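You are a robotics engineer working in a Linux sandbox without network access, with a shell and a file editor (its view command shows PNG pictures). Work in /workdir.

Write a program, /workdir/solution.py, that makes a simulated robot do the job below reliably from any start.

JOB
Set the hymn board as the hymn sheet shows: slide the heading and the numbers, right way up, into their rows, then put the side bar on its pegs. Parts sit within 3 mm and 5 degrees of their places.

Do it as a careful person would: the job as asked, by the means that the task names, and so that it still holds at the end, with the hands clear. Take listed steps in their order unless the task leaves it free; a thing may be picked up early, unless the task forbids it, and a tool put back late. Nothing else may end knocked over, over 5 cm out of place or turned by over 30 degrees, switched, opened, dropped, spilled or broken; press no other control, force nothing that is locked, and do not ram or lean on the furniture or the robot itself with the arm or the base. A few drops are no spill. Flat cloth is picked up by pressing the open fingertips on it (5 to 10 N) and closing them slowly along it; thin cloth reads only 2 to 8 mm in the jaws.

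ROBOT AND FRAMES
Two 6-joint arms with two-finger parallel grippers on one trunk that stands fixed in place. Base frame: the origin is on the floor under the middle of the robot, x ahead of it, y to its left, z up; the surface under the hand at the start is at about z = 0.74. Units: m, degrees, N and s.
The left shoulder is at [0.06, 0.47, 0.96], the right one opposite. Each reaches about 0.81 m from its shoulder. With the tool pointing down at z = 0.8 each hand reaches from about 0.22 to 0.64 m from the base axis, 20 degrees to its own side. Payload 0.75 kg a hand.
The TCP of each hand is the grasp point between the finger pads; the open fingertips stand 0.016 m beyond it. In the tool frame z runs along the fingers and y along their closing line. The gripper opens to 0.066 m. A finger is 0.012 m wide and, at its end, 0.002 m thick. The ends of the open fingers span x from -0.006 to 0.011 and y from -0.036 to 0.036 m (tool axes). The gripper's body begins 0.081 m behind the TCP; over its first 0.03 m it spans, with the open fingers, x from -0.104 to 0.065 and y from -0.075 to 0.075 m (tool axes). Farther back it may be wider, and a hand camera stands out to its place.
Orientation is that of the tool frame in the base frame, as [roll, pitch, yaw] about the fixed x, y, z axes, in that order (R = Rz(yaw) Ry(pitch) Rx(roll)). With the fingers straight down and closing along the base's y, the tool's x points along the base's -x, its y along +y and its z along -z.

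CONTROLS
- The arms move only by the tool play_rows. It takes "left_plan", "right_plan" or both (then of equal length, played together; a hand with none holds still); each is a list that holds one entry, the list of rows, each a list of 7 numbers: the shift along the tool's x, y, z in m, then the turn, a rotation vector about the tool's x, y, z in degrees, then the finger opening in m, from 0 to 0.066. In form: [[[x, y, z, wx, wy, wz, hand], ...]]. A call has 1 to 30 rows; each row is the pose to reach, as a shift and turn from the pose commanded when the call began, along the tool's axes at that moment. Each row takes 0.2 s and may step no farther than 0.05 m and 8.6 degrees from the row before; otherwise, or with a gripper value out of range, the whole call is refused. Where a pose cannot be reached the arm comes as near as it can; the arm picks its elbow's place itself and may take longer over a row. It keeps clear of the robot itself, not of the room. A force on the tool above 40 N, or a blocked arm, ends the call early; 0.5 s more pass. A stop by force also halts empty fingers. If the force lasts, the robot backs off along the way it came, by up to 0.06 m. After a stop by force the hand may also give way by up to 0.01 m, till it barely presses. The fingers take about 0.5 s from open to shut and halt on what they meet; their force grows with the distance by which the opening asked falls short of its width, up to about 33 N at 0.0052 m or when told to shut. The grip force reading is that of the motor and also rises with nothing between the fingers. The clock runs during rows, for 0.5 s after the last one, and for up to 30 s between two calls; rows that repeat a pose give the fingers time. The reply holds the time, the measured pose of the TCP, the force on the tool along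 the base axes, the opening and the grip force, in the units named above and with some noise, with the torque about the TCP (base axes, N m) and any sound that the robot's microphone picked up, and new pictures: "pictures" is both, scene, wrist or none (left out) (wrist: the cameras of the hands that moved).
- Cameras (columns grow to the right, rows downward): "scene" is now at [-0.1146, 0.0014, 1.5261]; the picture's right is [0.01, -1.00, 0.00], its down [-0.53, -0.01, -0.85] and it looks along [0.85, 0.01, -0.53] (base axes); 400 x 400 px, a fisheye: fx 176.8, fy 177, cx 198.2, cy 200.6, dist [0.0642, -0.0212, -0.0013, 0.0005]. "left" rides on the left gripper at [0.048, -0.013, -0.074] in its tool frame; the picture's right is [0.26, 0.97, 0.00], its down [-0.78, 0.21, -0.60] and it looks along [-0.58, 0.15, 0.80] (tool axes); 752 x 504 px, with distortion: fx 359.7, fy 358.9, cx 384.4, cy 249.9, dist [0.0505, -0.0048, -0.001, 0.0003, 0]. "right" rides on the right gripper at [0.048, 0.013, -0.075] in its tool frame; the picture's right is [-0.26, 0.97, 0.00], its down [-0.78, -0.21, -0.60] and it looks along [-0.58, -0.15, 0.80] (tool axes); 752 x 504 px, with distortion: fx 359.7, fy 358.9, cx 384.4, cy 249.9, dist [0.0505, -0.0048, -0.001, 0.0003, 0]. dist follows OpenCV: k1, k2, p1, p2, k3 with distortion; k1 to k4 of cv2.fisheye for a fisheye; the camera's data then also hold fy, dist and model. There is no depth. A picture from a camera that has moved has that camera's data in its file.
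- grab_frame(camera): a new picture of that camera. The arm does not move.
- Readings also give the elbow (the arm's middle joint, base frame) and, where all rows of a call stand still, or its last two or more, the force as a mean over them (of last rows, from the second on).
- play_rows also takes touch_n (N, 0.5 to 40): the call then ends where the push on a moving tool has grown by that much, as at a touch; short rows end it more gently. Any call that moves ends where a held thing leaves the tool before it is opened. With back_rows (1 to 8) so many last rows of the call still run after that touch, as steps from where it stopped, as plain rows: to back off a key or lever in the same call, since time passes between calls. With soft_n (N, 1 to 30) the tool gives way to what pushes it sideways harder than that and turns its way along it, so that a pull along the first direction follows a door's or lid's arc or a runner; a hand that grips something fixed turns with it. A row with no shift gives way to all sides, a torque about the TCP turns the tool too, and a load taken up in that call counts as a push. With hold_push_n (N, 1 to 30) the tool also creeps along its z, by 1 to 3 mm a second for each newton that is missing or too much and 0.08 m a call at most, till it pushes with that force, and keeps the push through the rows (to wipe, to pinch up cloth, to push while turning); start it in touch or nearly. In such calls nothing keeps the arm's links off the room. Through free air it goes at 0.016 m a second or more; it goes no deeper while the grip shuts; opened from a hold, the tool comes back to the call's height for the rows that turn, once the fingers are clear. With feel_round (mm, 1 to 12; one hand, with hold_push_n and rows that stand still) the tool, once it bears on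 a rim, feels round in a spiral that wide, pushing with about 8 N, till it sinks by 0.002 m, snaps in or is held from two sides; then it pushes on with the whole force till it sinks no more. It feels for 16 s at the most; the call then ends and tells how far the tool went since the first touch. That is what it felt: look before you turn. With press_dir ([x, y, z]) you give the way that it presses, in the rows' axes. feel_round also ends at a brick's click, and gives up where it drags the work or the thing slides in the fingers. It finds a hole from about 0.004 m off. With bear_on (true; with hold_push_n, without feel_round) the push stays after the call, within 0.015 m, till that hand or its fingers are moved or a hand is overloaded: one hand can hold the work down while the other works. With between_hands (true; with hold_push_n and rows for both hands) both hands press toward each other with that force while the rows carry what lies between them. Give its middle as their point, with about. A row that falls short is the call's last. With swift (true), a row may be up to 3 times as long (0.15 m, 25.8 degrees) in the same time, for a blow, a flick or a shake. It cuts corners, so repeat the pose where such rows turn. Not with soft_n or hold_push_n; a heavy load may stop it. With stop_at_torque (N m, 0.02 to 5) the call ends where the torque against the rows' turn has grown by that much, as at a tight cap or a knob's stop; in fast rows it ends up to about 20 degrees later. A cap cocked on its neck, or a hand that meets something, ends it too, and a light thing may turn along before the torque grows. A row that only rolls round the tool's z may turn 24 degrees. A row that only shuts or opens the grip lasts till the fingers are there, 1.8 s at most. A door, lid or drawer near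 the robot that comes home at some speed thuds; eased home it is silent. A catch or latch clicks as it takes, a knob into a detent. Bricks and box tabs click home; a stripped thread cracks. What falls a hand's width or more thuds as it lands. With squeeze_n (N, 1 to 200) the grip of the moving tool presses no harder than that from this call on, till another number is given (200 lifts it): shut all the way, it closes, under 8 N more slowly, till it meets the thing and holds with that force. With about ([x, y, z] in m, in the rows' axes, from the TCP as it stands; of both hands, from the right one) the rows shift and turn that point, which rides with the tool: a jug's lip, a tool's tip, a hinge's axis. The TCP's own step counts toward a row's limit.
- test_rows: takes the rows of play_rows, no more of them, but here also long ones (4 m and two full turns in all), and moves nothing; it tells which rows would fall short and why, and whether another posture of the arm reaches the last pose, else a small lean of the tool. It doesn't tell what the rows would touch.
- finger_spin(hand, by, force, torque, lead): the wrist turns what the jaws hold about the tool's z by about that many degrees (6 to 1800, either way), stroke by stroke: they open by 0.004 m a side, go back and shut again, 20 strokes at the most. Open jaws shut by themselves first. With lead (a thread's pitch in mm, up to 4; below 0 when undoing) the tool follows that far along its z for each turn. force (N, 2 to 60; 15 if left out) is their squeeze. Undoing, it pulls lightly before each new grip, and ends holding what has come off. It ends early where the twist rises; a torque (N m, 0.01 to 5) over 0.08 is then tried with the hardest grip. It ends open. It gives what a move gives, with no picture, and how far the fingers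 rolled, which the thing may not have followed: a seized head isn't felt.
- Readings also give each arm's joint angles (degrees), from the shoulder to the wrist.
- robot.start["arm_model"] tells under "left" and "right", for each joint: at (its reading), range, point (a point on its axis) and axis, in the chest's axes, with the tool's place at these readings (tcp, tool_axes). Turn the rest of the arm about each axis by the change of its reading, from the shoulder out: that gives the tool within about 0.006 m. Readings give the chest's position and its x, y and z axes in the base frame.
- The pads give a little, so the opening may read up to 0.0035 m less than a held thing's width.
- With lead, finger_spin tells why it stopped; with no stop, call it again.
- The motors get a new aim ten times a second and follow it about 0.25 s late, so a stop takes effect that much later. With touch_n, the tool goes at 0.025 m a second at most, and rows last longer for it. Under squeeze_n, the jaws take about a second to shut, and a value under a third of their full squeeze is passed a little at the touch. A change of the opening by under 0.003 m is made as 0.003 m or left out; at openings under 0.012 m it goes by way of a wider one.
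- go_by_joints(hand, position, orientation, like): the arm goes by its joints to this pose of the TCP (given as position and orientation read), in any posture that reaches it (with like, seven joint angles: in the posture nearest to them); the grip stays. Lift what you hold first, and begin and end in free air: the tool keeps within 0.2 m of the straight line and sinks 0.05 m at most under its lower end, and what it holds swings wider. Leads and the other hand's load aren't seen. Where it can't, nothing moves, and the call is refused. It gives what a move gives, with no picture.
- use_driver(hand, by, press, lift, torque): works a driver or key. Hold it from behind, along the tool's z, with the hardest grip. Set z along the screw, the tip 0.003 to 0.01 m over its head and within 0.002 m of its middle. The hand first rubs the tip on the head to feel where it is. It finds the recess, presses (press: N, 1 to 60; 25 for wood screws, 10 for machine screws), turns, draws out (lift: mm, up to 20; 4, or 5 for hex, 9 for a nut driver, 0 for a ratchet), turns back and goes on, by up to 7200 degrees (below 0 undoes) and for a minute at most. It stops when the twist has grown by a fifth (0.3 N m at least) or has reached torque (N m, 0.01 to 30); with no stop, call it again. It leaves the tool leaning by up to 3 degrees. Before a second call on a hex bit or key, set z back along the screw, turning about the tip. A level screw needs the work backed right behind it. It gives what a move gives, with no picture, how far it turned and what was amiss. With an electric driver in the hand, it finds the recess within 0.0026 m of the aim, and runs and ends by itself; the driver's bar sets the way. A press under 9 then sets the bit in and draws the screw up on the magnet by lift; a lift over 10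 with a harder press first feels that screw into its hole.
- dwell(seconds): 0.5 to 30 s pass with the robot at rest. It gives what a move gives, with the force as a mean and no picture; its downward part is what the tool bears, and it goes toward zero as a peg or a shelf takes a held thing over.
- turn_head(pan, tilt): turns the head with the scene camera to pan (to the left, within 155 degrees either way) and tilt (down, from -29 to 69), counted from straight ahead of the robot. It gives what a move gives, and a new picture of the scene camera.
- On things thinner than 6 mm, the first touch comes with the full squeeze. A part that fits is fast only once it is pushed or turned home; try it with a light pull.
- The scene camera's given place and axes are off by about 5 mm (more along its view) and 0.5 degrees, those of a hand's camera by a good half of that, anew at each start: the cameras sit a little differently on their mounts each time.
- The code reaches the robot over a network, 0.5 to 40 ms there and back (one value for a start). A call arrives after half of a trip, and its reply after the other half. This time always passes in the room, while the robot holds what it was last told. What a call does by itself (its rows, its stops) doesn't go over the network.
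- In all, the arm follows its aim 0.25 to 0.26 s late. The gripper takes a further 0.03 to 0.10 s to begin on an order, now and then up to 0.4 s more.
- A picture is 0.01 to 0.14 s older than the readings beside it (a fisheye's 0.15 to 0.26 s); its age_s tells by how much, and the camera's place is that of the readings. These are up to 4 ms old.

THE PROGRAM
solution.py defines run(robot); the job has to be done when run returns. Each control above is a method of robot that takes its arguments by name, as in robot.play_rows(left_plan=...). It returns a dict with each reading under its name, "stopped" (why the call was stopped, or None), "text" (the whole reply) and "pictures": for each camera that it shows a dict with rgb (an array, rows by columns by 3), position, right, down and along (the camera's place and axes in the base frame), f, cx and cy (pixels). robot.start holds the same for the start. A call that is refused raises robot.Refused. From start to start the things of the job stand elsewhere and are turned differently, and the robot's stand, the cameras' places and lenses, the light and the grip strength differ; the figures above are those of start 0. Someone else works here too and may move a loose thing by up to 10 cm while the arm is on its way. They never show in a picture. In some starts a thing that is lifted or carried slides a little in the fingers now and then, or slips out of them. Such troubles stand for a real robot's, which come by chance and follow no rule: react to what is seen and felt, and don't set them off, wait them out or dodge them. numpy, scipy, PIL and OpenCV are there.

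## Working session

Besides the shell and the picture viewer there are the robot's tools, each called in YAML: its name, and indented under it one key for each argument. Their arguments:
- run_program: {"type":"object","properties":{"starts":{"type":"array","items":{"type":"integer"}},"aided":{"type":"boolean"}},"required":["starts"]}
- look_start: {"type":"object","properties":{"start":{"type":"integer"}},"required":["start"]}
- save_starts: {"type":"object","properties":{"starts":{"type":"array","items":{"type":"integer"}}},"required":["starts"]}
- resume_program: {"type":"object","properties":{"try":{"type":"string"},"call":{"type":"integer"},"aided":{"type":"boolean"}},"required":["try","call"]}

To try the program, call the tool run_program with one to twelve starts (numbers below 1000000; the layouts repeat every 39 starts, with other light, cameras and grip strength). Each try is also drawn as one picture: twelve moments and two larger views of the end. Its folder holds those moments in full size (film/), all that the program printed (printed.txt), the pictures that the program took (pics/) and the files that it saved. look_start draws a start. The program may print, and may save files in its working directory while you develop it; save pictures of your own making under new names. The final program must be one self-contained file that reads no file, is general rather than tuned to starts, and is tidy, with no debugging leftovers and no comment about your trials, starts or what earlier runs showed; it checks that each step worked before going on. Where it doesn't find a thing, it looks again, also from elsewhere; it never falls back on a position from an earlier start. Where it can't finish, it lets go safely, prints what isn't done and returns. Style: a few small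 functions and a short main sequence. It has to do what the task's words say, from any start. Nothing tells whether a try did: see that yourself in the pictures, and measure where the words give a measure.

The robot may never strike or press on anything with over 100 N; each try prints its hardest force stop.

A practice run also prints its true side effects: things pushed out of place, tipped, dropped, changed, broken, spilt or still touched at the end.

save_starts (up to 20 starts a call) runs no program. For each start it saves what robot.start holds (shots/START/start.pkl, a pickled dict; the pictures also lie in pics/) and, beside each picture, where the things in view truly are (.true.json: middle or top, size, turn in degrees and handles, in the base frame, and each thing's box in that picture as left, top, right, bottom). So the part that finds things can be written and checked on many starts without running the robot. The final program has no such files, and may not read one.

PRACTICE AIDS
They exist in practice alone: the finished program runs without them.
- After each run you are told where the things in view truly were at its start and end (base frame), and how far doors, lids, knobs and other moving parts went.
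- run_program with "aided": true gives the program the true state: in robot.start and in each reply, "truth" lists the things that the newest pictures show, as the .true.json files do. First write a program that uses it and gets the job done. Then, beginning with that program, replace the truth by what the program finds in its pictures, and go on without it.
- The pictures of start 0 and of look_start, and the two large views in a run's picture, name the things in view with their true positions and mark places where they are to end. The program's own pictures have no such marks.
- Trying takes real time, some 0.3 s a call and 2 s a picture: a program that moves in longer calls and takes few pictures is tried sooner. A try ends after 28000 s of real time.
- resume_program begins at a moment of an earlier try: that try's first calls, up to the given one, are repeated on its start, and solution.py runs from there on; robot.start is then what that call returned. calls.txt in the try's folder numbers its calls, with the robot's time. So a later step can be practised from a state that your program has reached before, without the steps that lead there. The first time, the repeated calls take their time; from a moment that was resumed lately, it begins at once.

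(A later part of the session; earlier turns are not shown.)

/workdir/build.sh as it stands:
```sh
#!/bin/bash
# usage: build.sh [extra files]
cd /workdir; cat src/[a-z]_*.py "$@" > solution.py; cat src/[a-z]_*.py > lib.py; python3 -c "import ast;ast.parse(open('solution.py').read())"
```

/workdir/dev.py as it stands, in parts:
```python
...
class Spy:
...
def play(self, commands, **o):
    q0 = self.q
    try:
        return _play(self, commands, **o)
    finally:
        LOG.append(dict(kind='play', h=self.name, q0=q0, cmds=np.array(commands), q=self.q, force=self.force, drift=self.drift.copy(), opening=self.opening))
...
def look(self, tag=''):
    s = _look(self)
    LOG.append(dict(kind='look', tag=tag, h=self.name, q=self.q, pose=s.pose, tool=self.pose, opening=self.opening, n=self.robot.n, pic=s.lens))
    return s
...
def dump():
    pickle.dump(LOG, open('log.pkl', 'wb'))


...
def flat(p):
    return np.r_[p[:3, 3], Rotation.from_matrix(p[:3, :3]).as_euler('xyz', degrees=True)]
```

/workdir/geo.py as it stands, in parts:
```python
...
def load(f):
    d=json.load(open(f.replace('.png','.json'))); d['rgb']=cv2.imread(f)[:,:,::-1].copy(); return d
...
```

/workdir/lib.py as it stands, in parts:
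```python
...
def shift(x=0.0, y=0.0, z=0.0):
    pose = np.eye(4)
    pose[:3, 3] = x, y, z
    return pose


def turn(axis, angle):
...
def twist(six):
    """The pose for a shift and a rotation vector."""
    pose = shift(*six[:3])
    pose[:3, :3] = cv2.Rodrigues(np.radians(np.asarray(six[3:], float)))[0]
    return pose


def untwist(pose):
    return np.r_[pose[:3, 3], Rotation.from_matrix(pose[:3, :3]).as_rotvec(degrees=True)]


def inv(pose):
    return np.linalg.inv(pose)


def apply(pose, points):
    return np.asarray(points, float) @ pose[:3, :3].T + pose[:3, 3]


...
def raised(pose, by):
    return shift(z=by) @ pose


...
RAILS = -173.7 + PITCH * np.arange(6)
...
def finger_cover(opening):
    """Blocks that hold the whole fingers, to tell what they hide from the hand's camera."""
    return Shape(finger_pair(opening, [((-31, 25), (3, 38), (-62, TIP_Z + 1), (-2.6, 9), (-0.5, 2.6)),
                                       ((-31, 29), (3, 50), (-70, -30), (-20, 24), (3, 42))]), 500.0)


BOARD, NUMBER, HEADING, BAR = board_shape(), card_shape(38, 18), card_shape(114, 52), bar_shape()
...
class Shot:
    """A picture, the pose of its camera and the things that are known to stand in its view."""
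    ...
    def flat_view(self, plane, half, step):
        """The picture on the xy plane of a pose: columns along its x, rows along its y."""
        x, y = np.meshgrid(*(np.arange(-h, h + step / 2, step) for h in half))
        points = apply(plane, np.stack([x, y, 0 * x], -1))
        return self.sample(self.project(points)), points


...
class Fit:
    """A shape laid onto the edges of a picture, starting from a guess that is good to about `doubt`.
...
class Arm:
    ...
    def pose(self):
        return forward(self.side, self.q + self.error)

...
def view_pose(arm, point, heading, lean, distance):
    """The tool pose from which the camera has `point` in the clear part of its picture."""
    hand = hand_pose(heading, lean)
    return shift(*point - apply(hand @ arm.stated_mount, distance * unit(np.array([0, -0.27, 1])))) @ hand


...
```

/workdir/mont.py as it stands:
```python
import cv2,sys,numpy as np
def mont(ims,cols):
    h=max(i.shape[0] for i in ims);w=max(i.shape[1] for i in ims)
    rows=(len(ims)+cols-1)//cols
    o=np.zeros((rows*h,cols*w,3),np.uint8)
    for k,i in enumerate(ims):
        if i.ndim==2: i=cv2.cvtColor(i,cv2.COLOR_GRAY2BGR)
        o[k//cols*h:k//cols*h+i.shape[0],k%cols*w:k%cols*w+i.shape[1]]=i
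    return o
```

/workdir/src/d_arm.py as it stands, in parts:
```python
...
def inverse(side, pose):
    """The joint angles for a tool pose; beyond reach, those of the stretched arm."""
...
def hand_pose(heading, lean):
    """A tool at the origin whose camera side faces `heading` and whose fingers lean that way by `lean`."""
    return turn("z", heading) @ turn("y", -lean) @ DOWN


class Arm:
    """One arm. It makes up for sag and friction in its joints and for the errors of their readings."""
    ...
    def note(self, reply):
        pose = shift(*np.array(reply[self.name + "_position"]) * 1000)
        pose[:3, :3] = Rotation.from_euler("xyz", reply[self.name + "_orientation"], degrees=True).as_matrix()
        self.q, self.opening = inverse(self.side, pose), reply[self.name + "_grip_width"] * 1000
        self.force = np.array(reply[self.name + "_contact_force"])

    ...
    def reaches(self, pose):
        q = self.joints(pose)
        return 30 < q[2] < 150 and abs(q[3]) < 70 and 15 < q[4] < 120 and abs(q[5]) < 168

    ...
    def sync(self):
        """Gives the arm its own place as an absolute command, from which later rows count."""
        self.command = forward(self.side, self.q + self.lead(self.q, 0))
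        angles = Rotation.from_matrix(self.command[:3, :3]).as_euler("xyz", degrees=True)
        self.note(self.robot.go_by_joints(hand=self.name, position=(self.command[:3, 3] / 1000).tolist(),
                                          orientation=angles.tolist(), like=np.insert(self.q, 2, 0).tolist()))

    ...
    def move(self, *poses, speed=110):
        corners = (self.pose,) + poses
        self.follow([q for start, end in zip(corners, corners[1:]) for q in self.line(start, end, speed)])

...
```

```bash
cd /workdir && sed -n '1,/^def run/p' runs/009_start0/solution.py | tail -25; python3 - <<'E'
import pickle,numpy as np
np.set_printoptions(suppress=True,linewidth=220,precision=2)
L=pickle.load(open('runs/009_start0/log.pkl','rb'))
print(type(L[0]), L[0].keys() if isinstance(L[0],dict) else len(L[0]))
E
```

```text
    T.append(T[-1]@rot(0,-sg*q[3])); T.append(T[-1]@pose(None,(L[2],0,0))@rot(1,q[4])); T.append(T[-1]@rot(0,-sg*q[5]))
    T.append(T[-1]@pose(None,(L[3],0,0))@rot(1,90))
    return T
def fk(h,q,L=(60,300,300,200)): return frames(h,q,L)[-1]
def diff(A,B): return np.r_[A[:3,3]-B[:3,3],Rot.from_matrix(A[:3,:3]@B[:3,:3].T).as_rotvec(degrees=True)]
def rd(r,h): return pose(Rot.from_euler('xyz',r[h+'_orientation'],degrees=True).as_matrix(),np.array(r[h+'_position'])*1000)
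def jq(r,h): return np.delete(r[h+'_joint angles'],2)
def jac(h,q):
    T=fk(h,q); return np.stack([diff(fk(h,q+np.eye(6)[a]*1e-3),T)/1e-3 for a in range(6)],1)
def ik(h,T,q):
    q=np.array(q,float)
    for _ in range(8): q+=np.linalg.solve(jac(h,q),diff(T,fk(h,q)))
    return q
class J:
    def __init__(s,robot,h): s.r=robot; s.h=h; s.log=[]; s.grip=.066
    def got(s,r,tag):
        s.q=ik(s.h,rd(r,s.h),jq(r,s.h)); s.log.append(dict(tag=tag,h=s.h,q=s.q,qc=ik(s.h,s.T,s.q),p=rd(r,s.h),f=r[s.h+'_contact_force'],m=r[s.h+'_moment'],j=jq(r,s.h),t=r['time'],stopped=r['stopped'])); s.qc=s.log[-1]['qc']; return r
    def go(s,p,**k):
        s.T=pose(rmat(**k),np.array(p)*1000.); return s.got(s.r.go_by_joints(hand=s.h,position=list(p),orientation=eul(rmat(**k))),'go')
    def play(s,qs,tag='',**k):
        rows=[]
        for q in qs:
            D=inv(s.T)@fk(s.h,q); rows.append([float(v) for v in np.r_[D[:3,3]/1000,Rot.from_matrix(D[:3,:3]).as_rotvec(degrees=True),s.grip]])
        r=s.r.play_rows(**{s.h+'_plan':[rows]},pictures='none',**k); s.T=fk(s.h,qs[-1]); return s.got(r,tag)
def run(robot):
<class 'dict'> dict_keys(['tag', 'h', 'q', 'qc', 'p', 'f', 'm', 'j', 't', 'stopped'])
```

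```bash
cd /workdir && python3 - <<'E'
import pickle,numpy as np,cv2
np.set_printoptions(suppress=True,linewidth=220,precision=2)
L=pickle.load(open('runs/009_start0/log.pkl','rb'))
q0=L[1]['qc']
for l in L[28:75:1]: print(l['tag'],l['qc']-q0,l['qc']-l['q'],l['f'],round(l['t'],1))
E
```

```text
tiny [ 0.    0.   -0.   -0.    0.    0.01] [ 0.1  -0.59 -0.45 -0.26  0.2   0.32] [1.2, 1.8, 1.4] 35.9
tiny [ 0.    0.   -0.    0.    0.    0.01] [ 0.1  -0.59 -0.45 -0.26  0.2   0.32] [1.9, 1.2, 1.6] 37.0
j5 [ 0.  0. -0.  0. -0. -0.] [ 0.1  -0.59 -0.45 -0.26  0.2   0.3 ] [1.0, 1.7, 1.3] 38.2
j5 [ 0.   0.  -0.   0.   0.   0.3] [ 0.06 -0.59 -0.48 -0.24  0.19  0.18] [-3.1, -4.8, 0.8] 39.3
j5 [ 0.   0.  -0.   0.  -0.   0.6] [ 0.06 -0.59 -0.48 -0.24  0.19  0.48] [-3.1, -4.1, -0.6] 40.4
j5 [ 0.   0.   0.  -0.  -0.   0.9] [ 0.08 -0.6  -0.45 -0.35  0.13  0.57] [-3.2, -5.2, -0.1] 41.6
j5 [ 0.   0.  -0.  -0.  -0.   1.2] [ 0.09 -0.58 -0.5  -0.12  0.18  0.29] [0.9, 1.6, 0.8] 42.7
j5 [ 0.   0.   0.  -0.  -0.   1.5] [ 0.08 -0.64 -0.37 -0.18 -0.01  0.34] [-3.5, -4.9, -0.5] 43.8
j5 [ 0.   0.  -0.  -0.  -0.   1.8] [ 0.09 -0.6  -0.45 -0.21  0.09  0.56] [-2.4, -3.5, -0.7] 45.0
j5 [ 0.   0.  -0.  -0.  -0.   2.1] [ 0.07 -0.59 -0.5  -0.2   0.12  0.55] [-3.5, -4.4, 0.1] 46.1
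j5 [ 0.   0.  -0.  -0.  -0.   2.4] [ 0.08 -0.55 -0.57 -0.08  0.16  0.13] [-2.3, -3.9, 0.3] 47.2
j5 [ 0.   0.   0.  -0.  -0.   2.7] [ 0.06 -0.59 -0.47 -0.1  -0.12  0.15] [-4.5, -6.7, 0.4] 48.3
j5 [ 0.  0. -0.  0. -0.  3.] [ 0.06 -0.59 -0.47 -0.1  -0.12  0.45] [-4.6, -6.5, 0.4] 49.5
j5 [ 0.   0.  -0.  -0.  -0.   3.3] [ 0.08 -0.56 -0.54 -0.03  0.01  0.06] [-1.0, -1.0, 1.0] 50.6
j5 [ 0.   0.  -0.  -0.   0.   3.6] [ 0.07 -0.55 -0.56 -0.02  0.02  0.35] [-1.2, -0.7, 1.1] 51.7
j5 [ 0.   0.  -0.   0.   0.   3.9] [ 0.08 -0.58 -0.48 -0.14 -0.06  0.45] [-2.4, -4.0, 0.3] 52.8
j5 [ 0.   0.  -0.  -0.  -0.   4.2] [ 0.08 -0.69 -0.4  -0.18 -0.18  0.38] [-4.6, -7.0, 0.6] 54.0
j5 [ 0.   0.  -0.   0.   0.   4.5] [ 0.08 -0.69 -0.4  -0.18 -0.18  0.68] [-4.2, -6.3, -0.1] 55.1
j5 [ 0.   0.  -0.  -0.  -0.   4.8] [ 0.05 -0.69 -0.41 -0.05 -0.17  0.23] [-4.5, -5.5, -0.7] 56.2
j5 [ 0.   0.  -0.  -0.  -0.   5.1] [ 0.04 -0.69 -0.41 -0.01 -0.27  0.5 ] [-4.8, -6.0, 0.3] 57.4
j5 [ 0.   0.   0.  -0.  -0.   5.4] [ 0.07 -0.69 -0.39 -0.07  0.17  0.1 ] [0.5, 1.3, 0.2] 58.5
j5 [ 0.   0.   0.  -0.  -0.   5.7] [ 0.04 -0.64 -0.45 -0.07 -0.09 -0.  ] [-4.8, -7.4, 0.0] 59.6
j5 [ 0.  0.  0. -0. -0.  6.] [ 0.04 -0.64 -0.45 -0.07 -0.09  0.3 ] [-1.8, -4.2, 0.6] 60.7
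j5 [ 0.   0.   0.  -0.  -0.   6.3] [ 0.04 -0.64 -0.45 -0.07 -0.09  0.6 ] [-1.9, -2.3, 1.2] 61.9
j5 [ 0.   0.   0.  -0.  -0.   6.6] [ 0.07 -0.68 -0.38  0.02 -0.32  0.23] [-3.5, -6.0, 1.2] 63.0
j5 [ 0.   0.   0.  -0.  -0.   6.9] [ 0.07 -0.68 -0.38  0.02 -0.32  0.53] [-4.2, -6.3, 1.2] 64.1
j5 [ 0.   0.  -0.   0.   0.   7.2] [ 0.04 -0.69 -0.31 -0.31 -0.45  0.5 ] [-3.3, -4.7, 0.4] 65.2
j5 [ 0.   0.  -0.  -0.  -0.   7.5] [ 0.04 -0.66 -0.39 -0.24  0.11  0.09] [0.9, 1.9, 2.6] 66.4
j5 [ 0.   0.  -0.  -0.   0.   7.8] [ 0.04 -0.66 -0.39 -0.24  0.11  0.39] [0.1, 1.8, 0.9] 67.5
j5 [ 0.   0.  -0.   0.   0.   8.1] [ 0.05 -0.67 -0.34 -0.35  0.06  0.47] [0.1, -0.3, 1.0] 68.6
j5 [ 0.   0.  -0.  -0.  -0.   8.4] [ 0.04 -0.62 -0.59  0.02  0.37  0.07] [2.5, 3.7, 0.6] 69.8
j5 [ 0.   0.  -0.   0.   0.   8.7] [ 0.04 -0.68 -0.48 -0.06  0.24 -0.05] [-0.1, -2.1, 0.3] 70.9
j0 [ 0.   0.   0.  -0.   0.   8.7] [ 0.04 -0.68 -0.48 -0.06  0.24 -0.05] [0.3, -1.2, 0.5] 72.0
j0 [ 0.05  0.   -0.    0.    0.    8.7 ] [ 0.09 -0.68 -0.48 -0.06  0.24 -0.05] [-1.7, -1.1, 0.5] 73.1
j0 [ 0.1  0.  -0.   0.   0.   8.7] [ 0.13 -0.66 -0.54 -0.01  0.17 -0.09] [-3.0, -6.1, 0.0] 74.3
j0 [ 0.15  0.   -0.    0.    0.    8.7 ] [ 0.22 -0.64 -0.57 -0.13  0.17 -0.01] [-2.7, -4.6, -0.3] 75.4
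j0 [ 0.2 -0.   0.   0.   0.   8.7] [ 0.19 -0.72 -0.42 -0.11  0.05 -0.17] [0.2, -0.3, -0.3] 76.5
j0 [ 0.25 -0.    0.    0.    0.    8.7 ] [ 0.24 -0.68 -0.49 -0.28  0.2   0.09] [2.0, 2.7, 1.4] 77.7
j0 [ 0.3  0.  -0.   0.   0.   8.7] [ 0.27 -0.62 -0.56 -0.27  0.21  0.07] [1.3, 2.6, 0.8] 78.8
j0 [ 0.35  0.   -0.    0.    0.    8.7 ] [ 0.32 -0.62 -0.56 -0.27  0.21  0.07] [1.4, 1.5, 2.3] 79.9
j0 [ 0.4  0.  -0.   0.   0.   8.7] [ 0.37 -0.62 -0.56 -0.27  0.21  0.07] [1.5, 2.0, 1.4] 81.0
j0 [ 0.45  0.   -0.    0.    0.    8.7 ] [ 0.29 -0.67 -0.46 -0.28  0.16  0.05] [-2.2, -2.2, 0.7] 82.2
j0 [ 0.5  0.  -0.   0.   0.   8.7] [ 0.24 -0.65 -0.51 -0.27  0.18  0.05] [-2.6, -3.9, 0.0] 83.3
j0 [ 0.55  0.   -0.    0.    0.    8.7 ] [ 0.29 -0.62 -0.57 -0.27  0.2   0.03] [-4.3, -8.4, 0.1] 84.4
j0 [ 0.6  0.  -0.   0.   0.   8.7] [ 0.34 -0.62 -0.57 -0.27  0.2   0.03] [-4.7, -8.6, -0.2] 85.5
j0 [ 0.65  0.   -0.    0.    0.    8.7 ] [ 0.03 -0.7  -0.46  0.04 -0.04 -0.06] [-4.0, -5.9, 0.9] 86.7
j0 [ 0.7  0.  -0.   0.   0.   8.7] [ 0.07 -0.69 -0.48  0.04 -0.02 -0.08] [-3.5, -5.6, 0.7] 87.8
```

```bash
cd /workdir && cat >> dev.py <<'E'


def preset(robot):
    """Start 0 calibration."""
    arms = [Arm(robot, 'left'), Arm(robot, 'right')]
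    for a, e, m, b in zip(arms, ([0, -0.37, 0.12, 0.08, -1.23, -1.2], [0, -0.27, 0.42, 1.42, -1.5, 0.4]),
                          ([-1.13, -1.65, -9.16, 0.07, -0.11, -0.05], [0.66, -0.24, -4.7, -0.38, 0.08, 0.05]),
                          ((452.5, 60, -97.3), (448, 65.8, -97.5))):
        a.error, a.mount = np.array(e), a.stated_mount @ twist(m)
        a.board = shift(b[0], b[1], 740) @ turn('z', b[2])
        a.sync()
        a.park = shift(300, 380 * a.side, 960) @ hand_pose(40 * a.side, 0)
        a.move(a.park, speed=200)
    return arms
E
cat > x2.py <<'E'


def run(robot):
    robot = Spy(robot)
    try:
        L, a = preset(robot)
        B = a.board
        for pt, heading, lean, d in (((100, RAILS[2], 14), -97, -25, 125), ((100, RAILS[1], 14), -97, -35, 135), ((83, RAILS[1], 14), -7, 20, 125), ((60, RAILS[2], 14), -80, -40, 150)):
            p = view_pose(a, apply(B, pt), heading, lean, d)
            p[2, 3] = max(p[2, 3], 792)
            print(flat(p), a.reaches(p))
            a.move(raised(p, 50), p)
            a.look('rail')
            a.move(raised(p, 50))
        for pt in ((352, -123, 756), (541, -154, 756), (434, -122, 756)):
            p = view_pose(a, np.array(pt), 0, 20, 135)
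            a.move(raised(p, 50), p)
            a.look('card')
        p = shift(420, -30, 850) @ hand_pose(0, 20)
        a.move(p)
        def show(tag):
            print(tag, inverse(a.side, a.command) - a.q, untwist(inv(p0) @ a.pose), a.force)
        for mode in ('go', 'soft', 'touch', 'plain'):
            p0 = a.pose
            c0 = a.command
            for k in range(1, 15):
                c = c0 @ shift(0.5 * k)
                if mode == 'go':
                    a.command = c
                    a.note(robot.go_by_joints(hand='right', position=(c[:3, 3] / 1000).tolist(), orientation=Rotation.from_matrix(c[:3, :3]).as_euler('xyz', degrees=True).tolist()))
                    a.note(robot.dwell(seconds=0.5))
                else:
                    a.play([inverse(a.side, c)] * 2, **{'soft': dict(soft_n=20), 'touch': dict(touch_n=30), 'plain': {}}[mode])
                show(mode)
    finally:
        dump()
E
./build.sh dev.py x2.py
```

```text
(no output)
```

run_program:
  starts: [0]

```text
start 0: the program ran to its end; ended at 116 s after 95 calls; force stops 0; side effects: none; picture: runs/012_start0/film.png
truly, at the start (base frame, m): hymn board middle [0.448, 0.061, 0.754], turned -98.0 degrees; side bar middle [0.406, 0.461, 0.747], turned 85.0 degrees; number card middle [0.377, 0.265, 0.754], turned -87.0 degrees; number card middle [0.459, 0.333, 0.754], turned -91.0 degrees; number card middle [0.459, 0.265, 0.754], turned -91.0 degrees; number card middle [0.295, 0.333, 0.754], turned -92.0 degrees; number card middle [0.541, 0.333, 0.754], turned -89.0 degrees; number card middle [0.353, -0.191, 0.754], turned -91.0 degrees; number card middle [0.295, 0.265, 0.754], turned -90.0 degrees; number card middle [0.435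, -0.19, 0.754], turned -88.0 degrees; number card middle [0.377, 0.333, 0.754], turned -90.0 degrees; number card middle [0.541, 0.265, 0.754], turned -91.0 degrees; number card middle [0.352, -0.123, 0.754], turned -89.0 degrees; number card middle [0.434, -0.122, 0.754], turned -87.0 degrees; heading card middle [0.541, -0.154, 0.754], turned -88.0 degrees; card rest middle [0.476, -0.155, 0.746], turned -89.0 degrees
truly, at the end (base frame, m): hymn board middle [0.448, 0.061, 0.754], turned -98.0 degrees; side bar middle [0.406, 0.461, 0.747], turned 85.0 degrees; number card middle [0.377, 0.265, 0.754], turned -87.0 degrees; number card middle [0.459, 0.333, 0.754], turned -91.0 degrees; number card middle [0.459, 0.265, 0.754], turned -91.0 degrees; number card middle [0.295, 0.333, 0.754], turned -92.0 degrees; number card middle [0.541, 0.333, 0.754], turned -89.0 degrees; number card middle [0.353, -0.191, 0.754], turned -91.0 degrees; number card middle [0.295, 0.265, 0.754], turned -90.0 degrees; number card middle [0.435, -0.19, 0.754], turned -88.0 degrees; number card middle [0.377, 0.333, 0.754], turned -90.0 degrees; number card middle [0.541, 0.265, 0.754], turned -91.0 degrees; number card middle [0.352, -0.123, 0.754], turned -89.0 degrees; number card middle [0.434, -0.122, 0.754], turned -87.0 degrees; heading card middle [0.541, -0.154, 0.754], turned -88.0 degrees; card rest middle [0.476, -0.155, 0.746], turned -89.0 degrees
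 -0.  ] [-7.5 -9.5 -0.4]
touch [-0.2  -0.57 -0.9   0.08  0.42 -0.39] [ 2.27 -0.31  1.45  0.    0.01 -0.  ] [-3.5 -6.7  0.1]
touch [-0.13 -0.55 -0.93  0.14  0.33 -0.45] [ 3.28  0.58  1.62 -0.13  0.01  0.09] [-6.1 -9.7 -0.9]
touch [-0.21 -0.52 -0.93  0.14  0.28 -0.52] [ 3.26  0.17  1.08 -0.13  0.01  0.08] [-6.5 -8.  -0.1]
touch [-0.16 -0.47 -0.89  0.05  0.33 -0.31] [ 4.4  -0.03  0.63  0.01  0.01 -0.01] [-6.9 -9.2 -0.1]
touch [-0.19 -0.36 -1.    0.11  0.23 -0.36] [ 4.64  0.36 -0.02 -0.09  0.02 -0.01] [-6.3 -9.7  0.5]
touch [-0.24 -0.67 -0.54  0.1   0.08 -0.35] [ 5.23 -0.85  0.73 -0.09  0.02 -0.02] [-5.7 -9.1  0.1]
touch [-0.25 -0.61 -0.7   0.11  0.16 -0.4 ] [ 5.42 -0.65  0.8  -0.09  0.02 -0.02] [-3.2 -5.2  0. ]
touch [-0.29 -0.56 -0.83  0.13  0.23 -0.47] [ 5.42 -0.65  0.8  -0.09  0.02 -0.02] [-4.1 -4.8  0. ]
touch [-0.19 -0.55 -0.79  0.07  0.08 -0.34] [ 6.38  0.14  0.83 -0.19 -0.08 -0.02] [-6.1 -7.8 -0.2]
touch [-0.23 -0.5  -0.92  0.09  0.14 -0.41] [ 6.38  0.14  0.83 -0.19 -0.08 -0.02] [-6.  -7.6 -0.2]
touch [-0.2  -0.45 -0.9   0.07  0.08 -0.35] [ 7.32  0.33  0.32 -0.19 -0.07 -0.02] [-6.1 -9.2 -1.5]
plain [-0.18 -0.37 -0.88  0.1   0.13 -0.31] [ 1.23 -0.2  -0.73  0.1   0.1  -0.  ] [-6.1 -9.5  0.2]
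plain [-0.19 -0.31 -1.04  0.12  0.22 -0.36] [ 1.42 -0.   -0.66  0.1   0.1  -0.  ] [-2.7 -2.7  0.9]
plain [-0.19 -0.36 -0.96  0.06  0.28 -0.32] [ 2.04 -0.51 -0.56  0.2   0.1  -0.  ] [-7.2 -9.6  0.1]
plain [-0.23 -0.3  -1.1   0.08  0.34 -0.39] [ 2.04 -0.51 -0.56  0.2   0.1  -0.  ] [-6.9 -9.4  0.3]
plain [-0.22 -0.45 -0.9   0.07  0.3  -0.37] [ 2.73 -0.92 -0.1   0.21  0.11 -0.  ] [-6.5 -8.8 -0.2]
plain [-0.27 -0.45 -0.93  0.14  0.22 -0.45] [ 2.82 -0.82 -0.06  0.11  0.11 -0.01] [-4.  -6.   0.6]
plain [-0.13 -0.38 -1.09  0.13  0.35 -0.35] [ 4.09  0.18  0.29  0.11  0.11 -0.  ] [-1.4 -4.   1.4]
plain [-0.17 -0.32 -1.23  0.15  0.41 -0.42] [ 4.09  0.18  0.29  0.11  0.11 -0.  ] [-2.4 -3.3  0.7]
plain [-0.21 -0.27 -1.36  0.17  0.48 -0.49] [ 4.09  0.18  0.29  0.11  0.11 -0.  ] [-2.8 -2.9  0.5]
plain [-0.23 -0.35 -1.28  0.17  0.47 -0.5 ] [ 4.5  -0.13  0.65  0.11  0.11 -0.01] [-6.1 -8.7  0.3]
plain [-0.21 -0.35 -1.02  0.07  0.32 -0.37] [ 5.78 -0.74 -0.49  0.21  0.12 -0.01] [-4.3 -5.6  0.4]
plain [-0.17 -0.36 -1.05  0.13  0.29 -0.36] [ 6.51 -0.15 -0.12  0.11  0.12 -0.01] [-6.5 -8.6  0.3]
plain [-0.2  -0.27 -1.06  0.08  0.25 -0.44] [ 6.95 -0.45 -1.03  0.18  0.12  0.08] [-6.6 -9.6 -0.4]
plain [-0.23 -0.42 -0.7   0.04  0.09 -0.3 ] [ 7.79 -1.37 -1.26  0.21  0.12 -0.02] [-5.6 -6.4  0.8]
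```

```bash
cd /workdir && head -36 runs/012_start0/printed.txt; python3 -c "
import pickle,cv2,numpy as np
from mont import mont
L=pickle.load(open('runs/012_start0/log.pkl','rb'))
P=[l for l in L if l['kind']=='look']
ims=[cv2.resize((255*(l['pic']['rgb'][:270,130:630,::-1]/255.)**.7).astype(np.uint8),None,fx=1.6,fy=1.6,interpolation=cv2.INTER_CUBIC) for l in P[:6]]
cv2.imwrite('v/a.png',mont(ims,2))
"
```

```text
[382.67 -40.92 793.12 180.    25.   -97.  ] True
[319.46 -47.55 795.63 180.    35.   -97.  ] True
[308.13   1.09 792.   180.   -20.    -7.  ] True
[395.26 -32.24 800.2  180.    40.   -80.  ] True
go [ 0.08 -0.39 -0.86  0.13  0.25 -0.38] [ 0.96 -1.32  0.02  0.1   0.   -0.  ] [-4.4 -8.3  0.6]
go [ 0.04 -0.35 -0.97  0.15  0.31 -0.45] [ 0.96 -1.32  0.02  0.1   0.   -0.  ] [-6.  -9.1  0.6]
go [-0.01 -0.31 -1.09  0.17  0.36 -0.52] [ 0.96 -1.32  0.02  0.1   0.   -0.  ] [-5.3 -8.6 -0.4]
go [-0.04 -0.28 -1.16  0.17  0.42 -0.48] [ 1.09 -1.52 -0.04  0.14  0.   -0.1 ] [-6.1 -8.6  0.5]
go [-0.08 -0.23 -1.28  0.19  0.48 -0.55] [ 1.09 -1.52 -0.04  0.14  0.   -0.1 ] [-5.8 -8.  -0.3]
go [-0.13 -0.28 -1.15  0.16  0.42 -0.46] [ 1.51 -2.13 -0.32  0.17  0.01 -0.19] [-4.9 -8.9  0.2]
go [-0.16 -0.3  -1.12  0.1   0.3  -0.35] [ 1.52 -2.14 -0.32  0.11 -0.09 -0.29] [-5.5 -9.3  0. ]
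go [-0.2  -0.26 -1.24  0.12  0.36 -0.42] [ 1.52 -2.14 -0.32  0.11 -0.09 -0.29] [-5.7 -7.9 -0.4]
go [-0.18 -0.33 -1.16  0.07  0.44 -0.38] [ 2.15 -2.65  0.01  0.21 -0.08 -0.29] [-6.9 -9.7  0.4]
go [-0.19 -0.34 -0.97  0.09  0.18 -0.35] [ 3.06 -2.66 -0.71  0.11 -0.08 -0.3 ] [-5.9 -9.3 -0.8]
go [-0.23 -0.3  -1.09  0.11  0.24 -0.42] [ 3.06 -2.66 -0.71  0.11 -0.08 -0.3 ] [-6.4 -9.1  0.2]
go [-0.24 -0.32 -1.01  0.1   0.19 -0.41] [ 3.64 -2.87 -0.82  0.11 -0.08 -0.3 ] [-5.8 -8.9  1.3]
go [-0.24 -0.36 -0.96  0.1   0.18 -0.39] [ 4.24 -2.98 -0.71  0.12 -0.08 -0.3 ] [-6.6 -9.   0.5]
go [-0.28 -0.32 -1.08  0.12  0.24 -0.46] [ 4.24 -2.98 -0.71  0.12 -0.08 -0.3 ] [-6.2 -9.3  0.6]
soft [-0.26 -0.32 -1.07  0.06  0.33 -0.42] [ 0.65 -0.3   0.01  0.1   0.   -0.  ] [-5.5 -8.4  0. ]
soft [-0.19 -0.33 -1.09  0.11  0.28 -0.39] [ 1.59  0.39  0.36  0.    0.01 -0.  ] [-6.4 -7.6  0.4]
soft [-0.17 -0.34 -1.06  0.05  0.36 -0.33] [ 2.33  0.08  0.4   0.1   0.01 -0.  ] [-5.6 -8.8  1.2]
soft [-0.21 -0.3  -1.18  0.07  0.42 -0.4 ] [ 2.33  0.08  0.4   0.1   0.01 -0.  ] [-6.3 -9.   0.8]
soft [-0.24 -0.34 -0.92  0.04  0.2  -0.35] [ 3.19 -0.53 -0.46  0.11  0.01 -0.01] [-5.4 -8.4 -0.4]
soft [-0.19 -0.32 -0.98  0.09  0.18 -0.34] [ 3.94  0.17 -0.17  0.01  0.01 -0.01] [-6.6 -8.1  0.1]
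soft [-0.23 -0.28 -1.1   0.11  0.24 -0.41] [ 3.94  0.17 -0.17  0.01  0.01 -0.01] [-5.4 -8.8  0.1]
soft [-0.22 -0.34 -1.1   0.07  0.38 -0.4 ] [ 4.38 -0.24  0.4   0.11  0.01 -0.01] [-6.2 -8.8  0.1]
soft [-0.26 -0.29 -1.22  0.09  0.44 -0.47] [ 4.38 -0.24  0.4   0.11  0.01 -0.01] [ -6.2 -10.   -0.2]
soft [-0.19 -0.36 -0.98  0.1   0.21 -0.35] [ 5.89  0.05  0.1   0.01  0.02 -0.01] [-5.1 -7.   0.7]
soft [-0.21 -0.3  -1.12  0.12  0.28 -0.41] [ 5.99  0.15  0.13  0.01  0.02 -0.01] [-5.1 -7.   0.7]
soft [-0.2  -0.4  -1.06  0.07  0.41 -0.39] [ 6.49 -0.35  0.83  0.11  0.02 -0.01] [-6.8 -9.7  0.3]
soft [-0.21 -0.39 -0.94  0.05  0.29 -0.35] [ 7.27 -0.56  0.16  0.11  0.02 -0.02] [-6.5 -8.9  1.2]
soft [-0.25 -0.34 -1.07  0.07  0.35 -0.42] [ 7.27 -0.56  0.16  0.11  0.02 -0.02] [-6.  -9.1  0.5]
touch [-0.2  -0.53 -0.83  0.07  0.28 -0.45] [ 1.   -0.21  0.79 -0.03  0.    0.09] [-6.1 -8.7 -0.4]
touch [-0.24 -0.49 -0.93  0.09  0.33 -0.51] [ 1.1  -0.21  0.83 -0.03  0.    0.09] [-6.5 -8.6 -0.1]
touch [-0.19 -0.6  -0.78  0.06  0.34 -0.34] [ 2.11 -0.41  1.29  0.    0.01 -0.  ] [-7.5 -9.5 -0.4]
touch [-0.2  -0.57 -0.9   0.08  0.42 -0.39] [ 2.27 -0.31  1.45  0.    0.01 -0.  ] [-3.5 -6.7  0.1]
```

View /workdir/v/a.png

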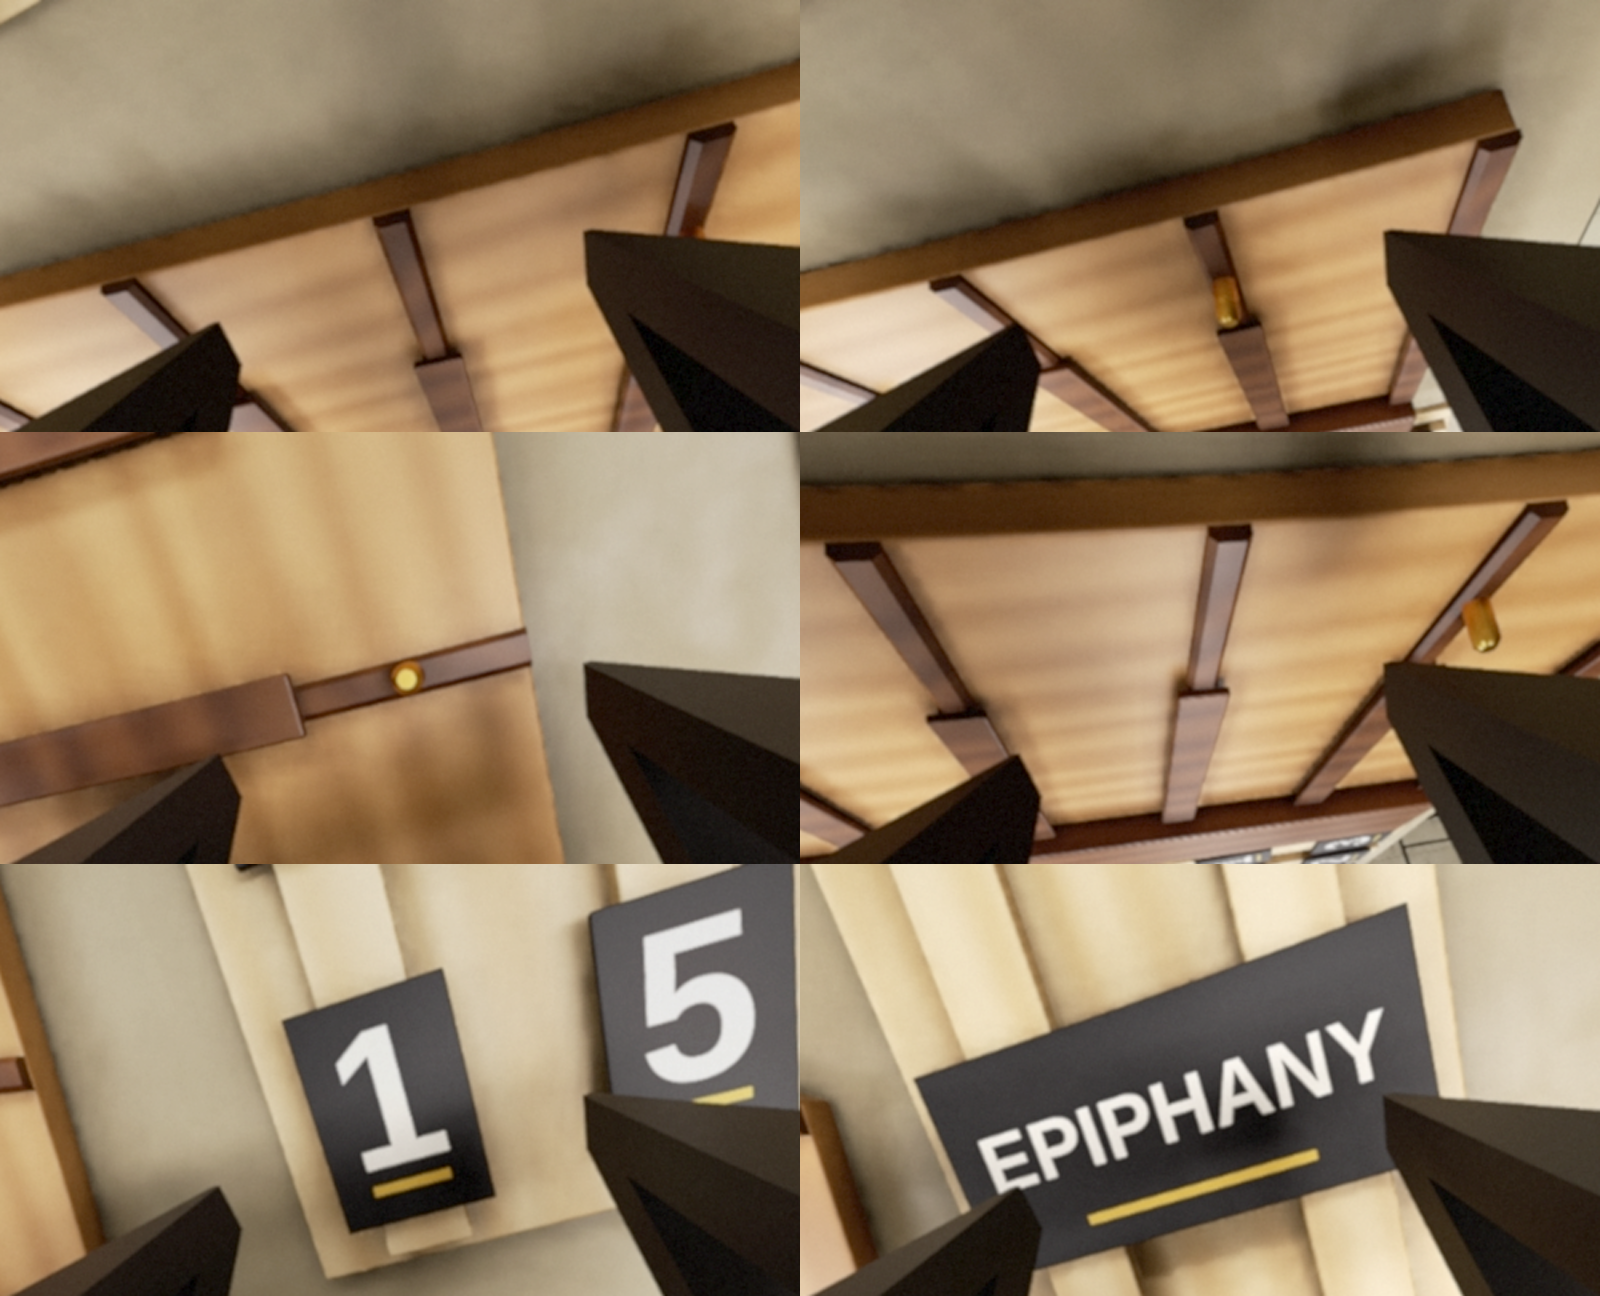

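```bash
cd /workdir && cat > t4.py <<'E'
from lib import *
import pickle
from mont import mont
np.set_printoptions(suppress=True,linewidth=220,precision=2)
L=pickle.load(open('runs/012_start0/log.pkl','rb'))
P=[l for l in L if l['kind']=='look']
def shot(l): return Shot(l['pic'],l['pose'],[(finger_cover(l['opening']),l['tool'])])
def g(im): return np.ascontiguousarray((255*(np.clip(im[::-1,:,::-1],0,255)/255.)**.55).astype(np.uint8))
ims=[]
for k,r in((0,2),(1,1),(3,2),(3,3),(0,1),(1,0)):
    s=shot(P[k]); f=Fit(s,BOARD,shift(448,65.8,740)@turn('z',-97.5),[5,5,2,1,1,2],10)
    s.image=P[k]['pic']['rgb'].astype(np.float32)
    pl=f.pose@shift(108,RAILS[r],14)@turn('z',90)@turn('x',90)
    im,_=s.flat_view(pl,(8,6),1/30); im=g(im)
    for a in range(0,481,60): im[::4,a]=(0,255,0)
    for a in range(0,361,60): im[a,::4]=(0,255,0)
    ims.append(im); print(f.share)
for k,sh,pt in((4,NUMBER,(352,-119,753)),(6,NUMBER,(434,-118,753)),(5,HEADING,(541,-148,753))):
    s=shot(P[k]); f=Fit(s,sh,shift(*pt)@turn('z',-88),[5,5,1,.3,.3,3],25); print(f.share,f.count,untwist(f.pose))
    im,_=s.flat_view(f.pose@shift(0,-10,3),(32,24),1/7.5); im=g(im)
    for a in range(15,481,75): im[::4,a]=(0,255,0)
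    for a in range(30,361,75): im[a,::4]=(0,255,0)
    ims.append(im)
    im,p=s.flat_view(f.pose@shift(0,0,3),(60,30),.1); y=im[...,0]-im[...,2]; m=(y>.5*np.percentile(y[60:140,540:660],90))&(np.abs(np.arange(601)[:,None]-100)<50)&(np.abs(np.arange(1201)-600)<(150 if sh is NUMBER else 400)); r,c=np.nonzero(m); print('gold y',r.mean()/10-30,r.std()*12**.5/10,'x',c.mean()/10-60,c.std()*12**.5/10)
cv2.imwrite('v/a.png',mont(ims,3))
E
python3 t4.py
```

```text
0.643298969072165
0.5725190839694656
0.532399299474606
0.532399299474606
0.643298969072165
0.5725190839694656
0.7407407407407407 120 [ 352.63 -120.11  752.01    0.02   -0.02  -88.57]
gold y -17.30820746132848 2.810794159565657 x -0.09723384895359288 19.268139890069897
0.7407407407407407 120 [ 434.26 -118.08  752.24   -0.02   -0.04  -86.95]
gold y -17.277446497164807 2.799755334276543 x -0.04380830437168015 19.271620689241026
0.6151202749140894 179 [ 541.95 -149.78  752.66    0.09    0.02  -87.49]
gold y -17.263568932753017 2.8294887798679906 x -0.09662232575247032 57.34822142832293
```

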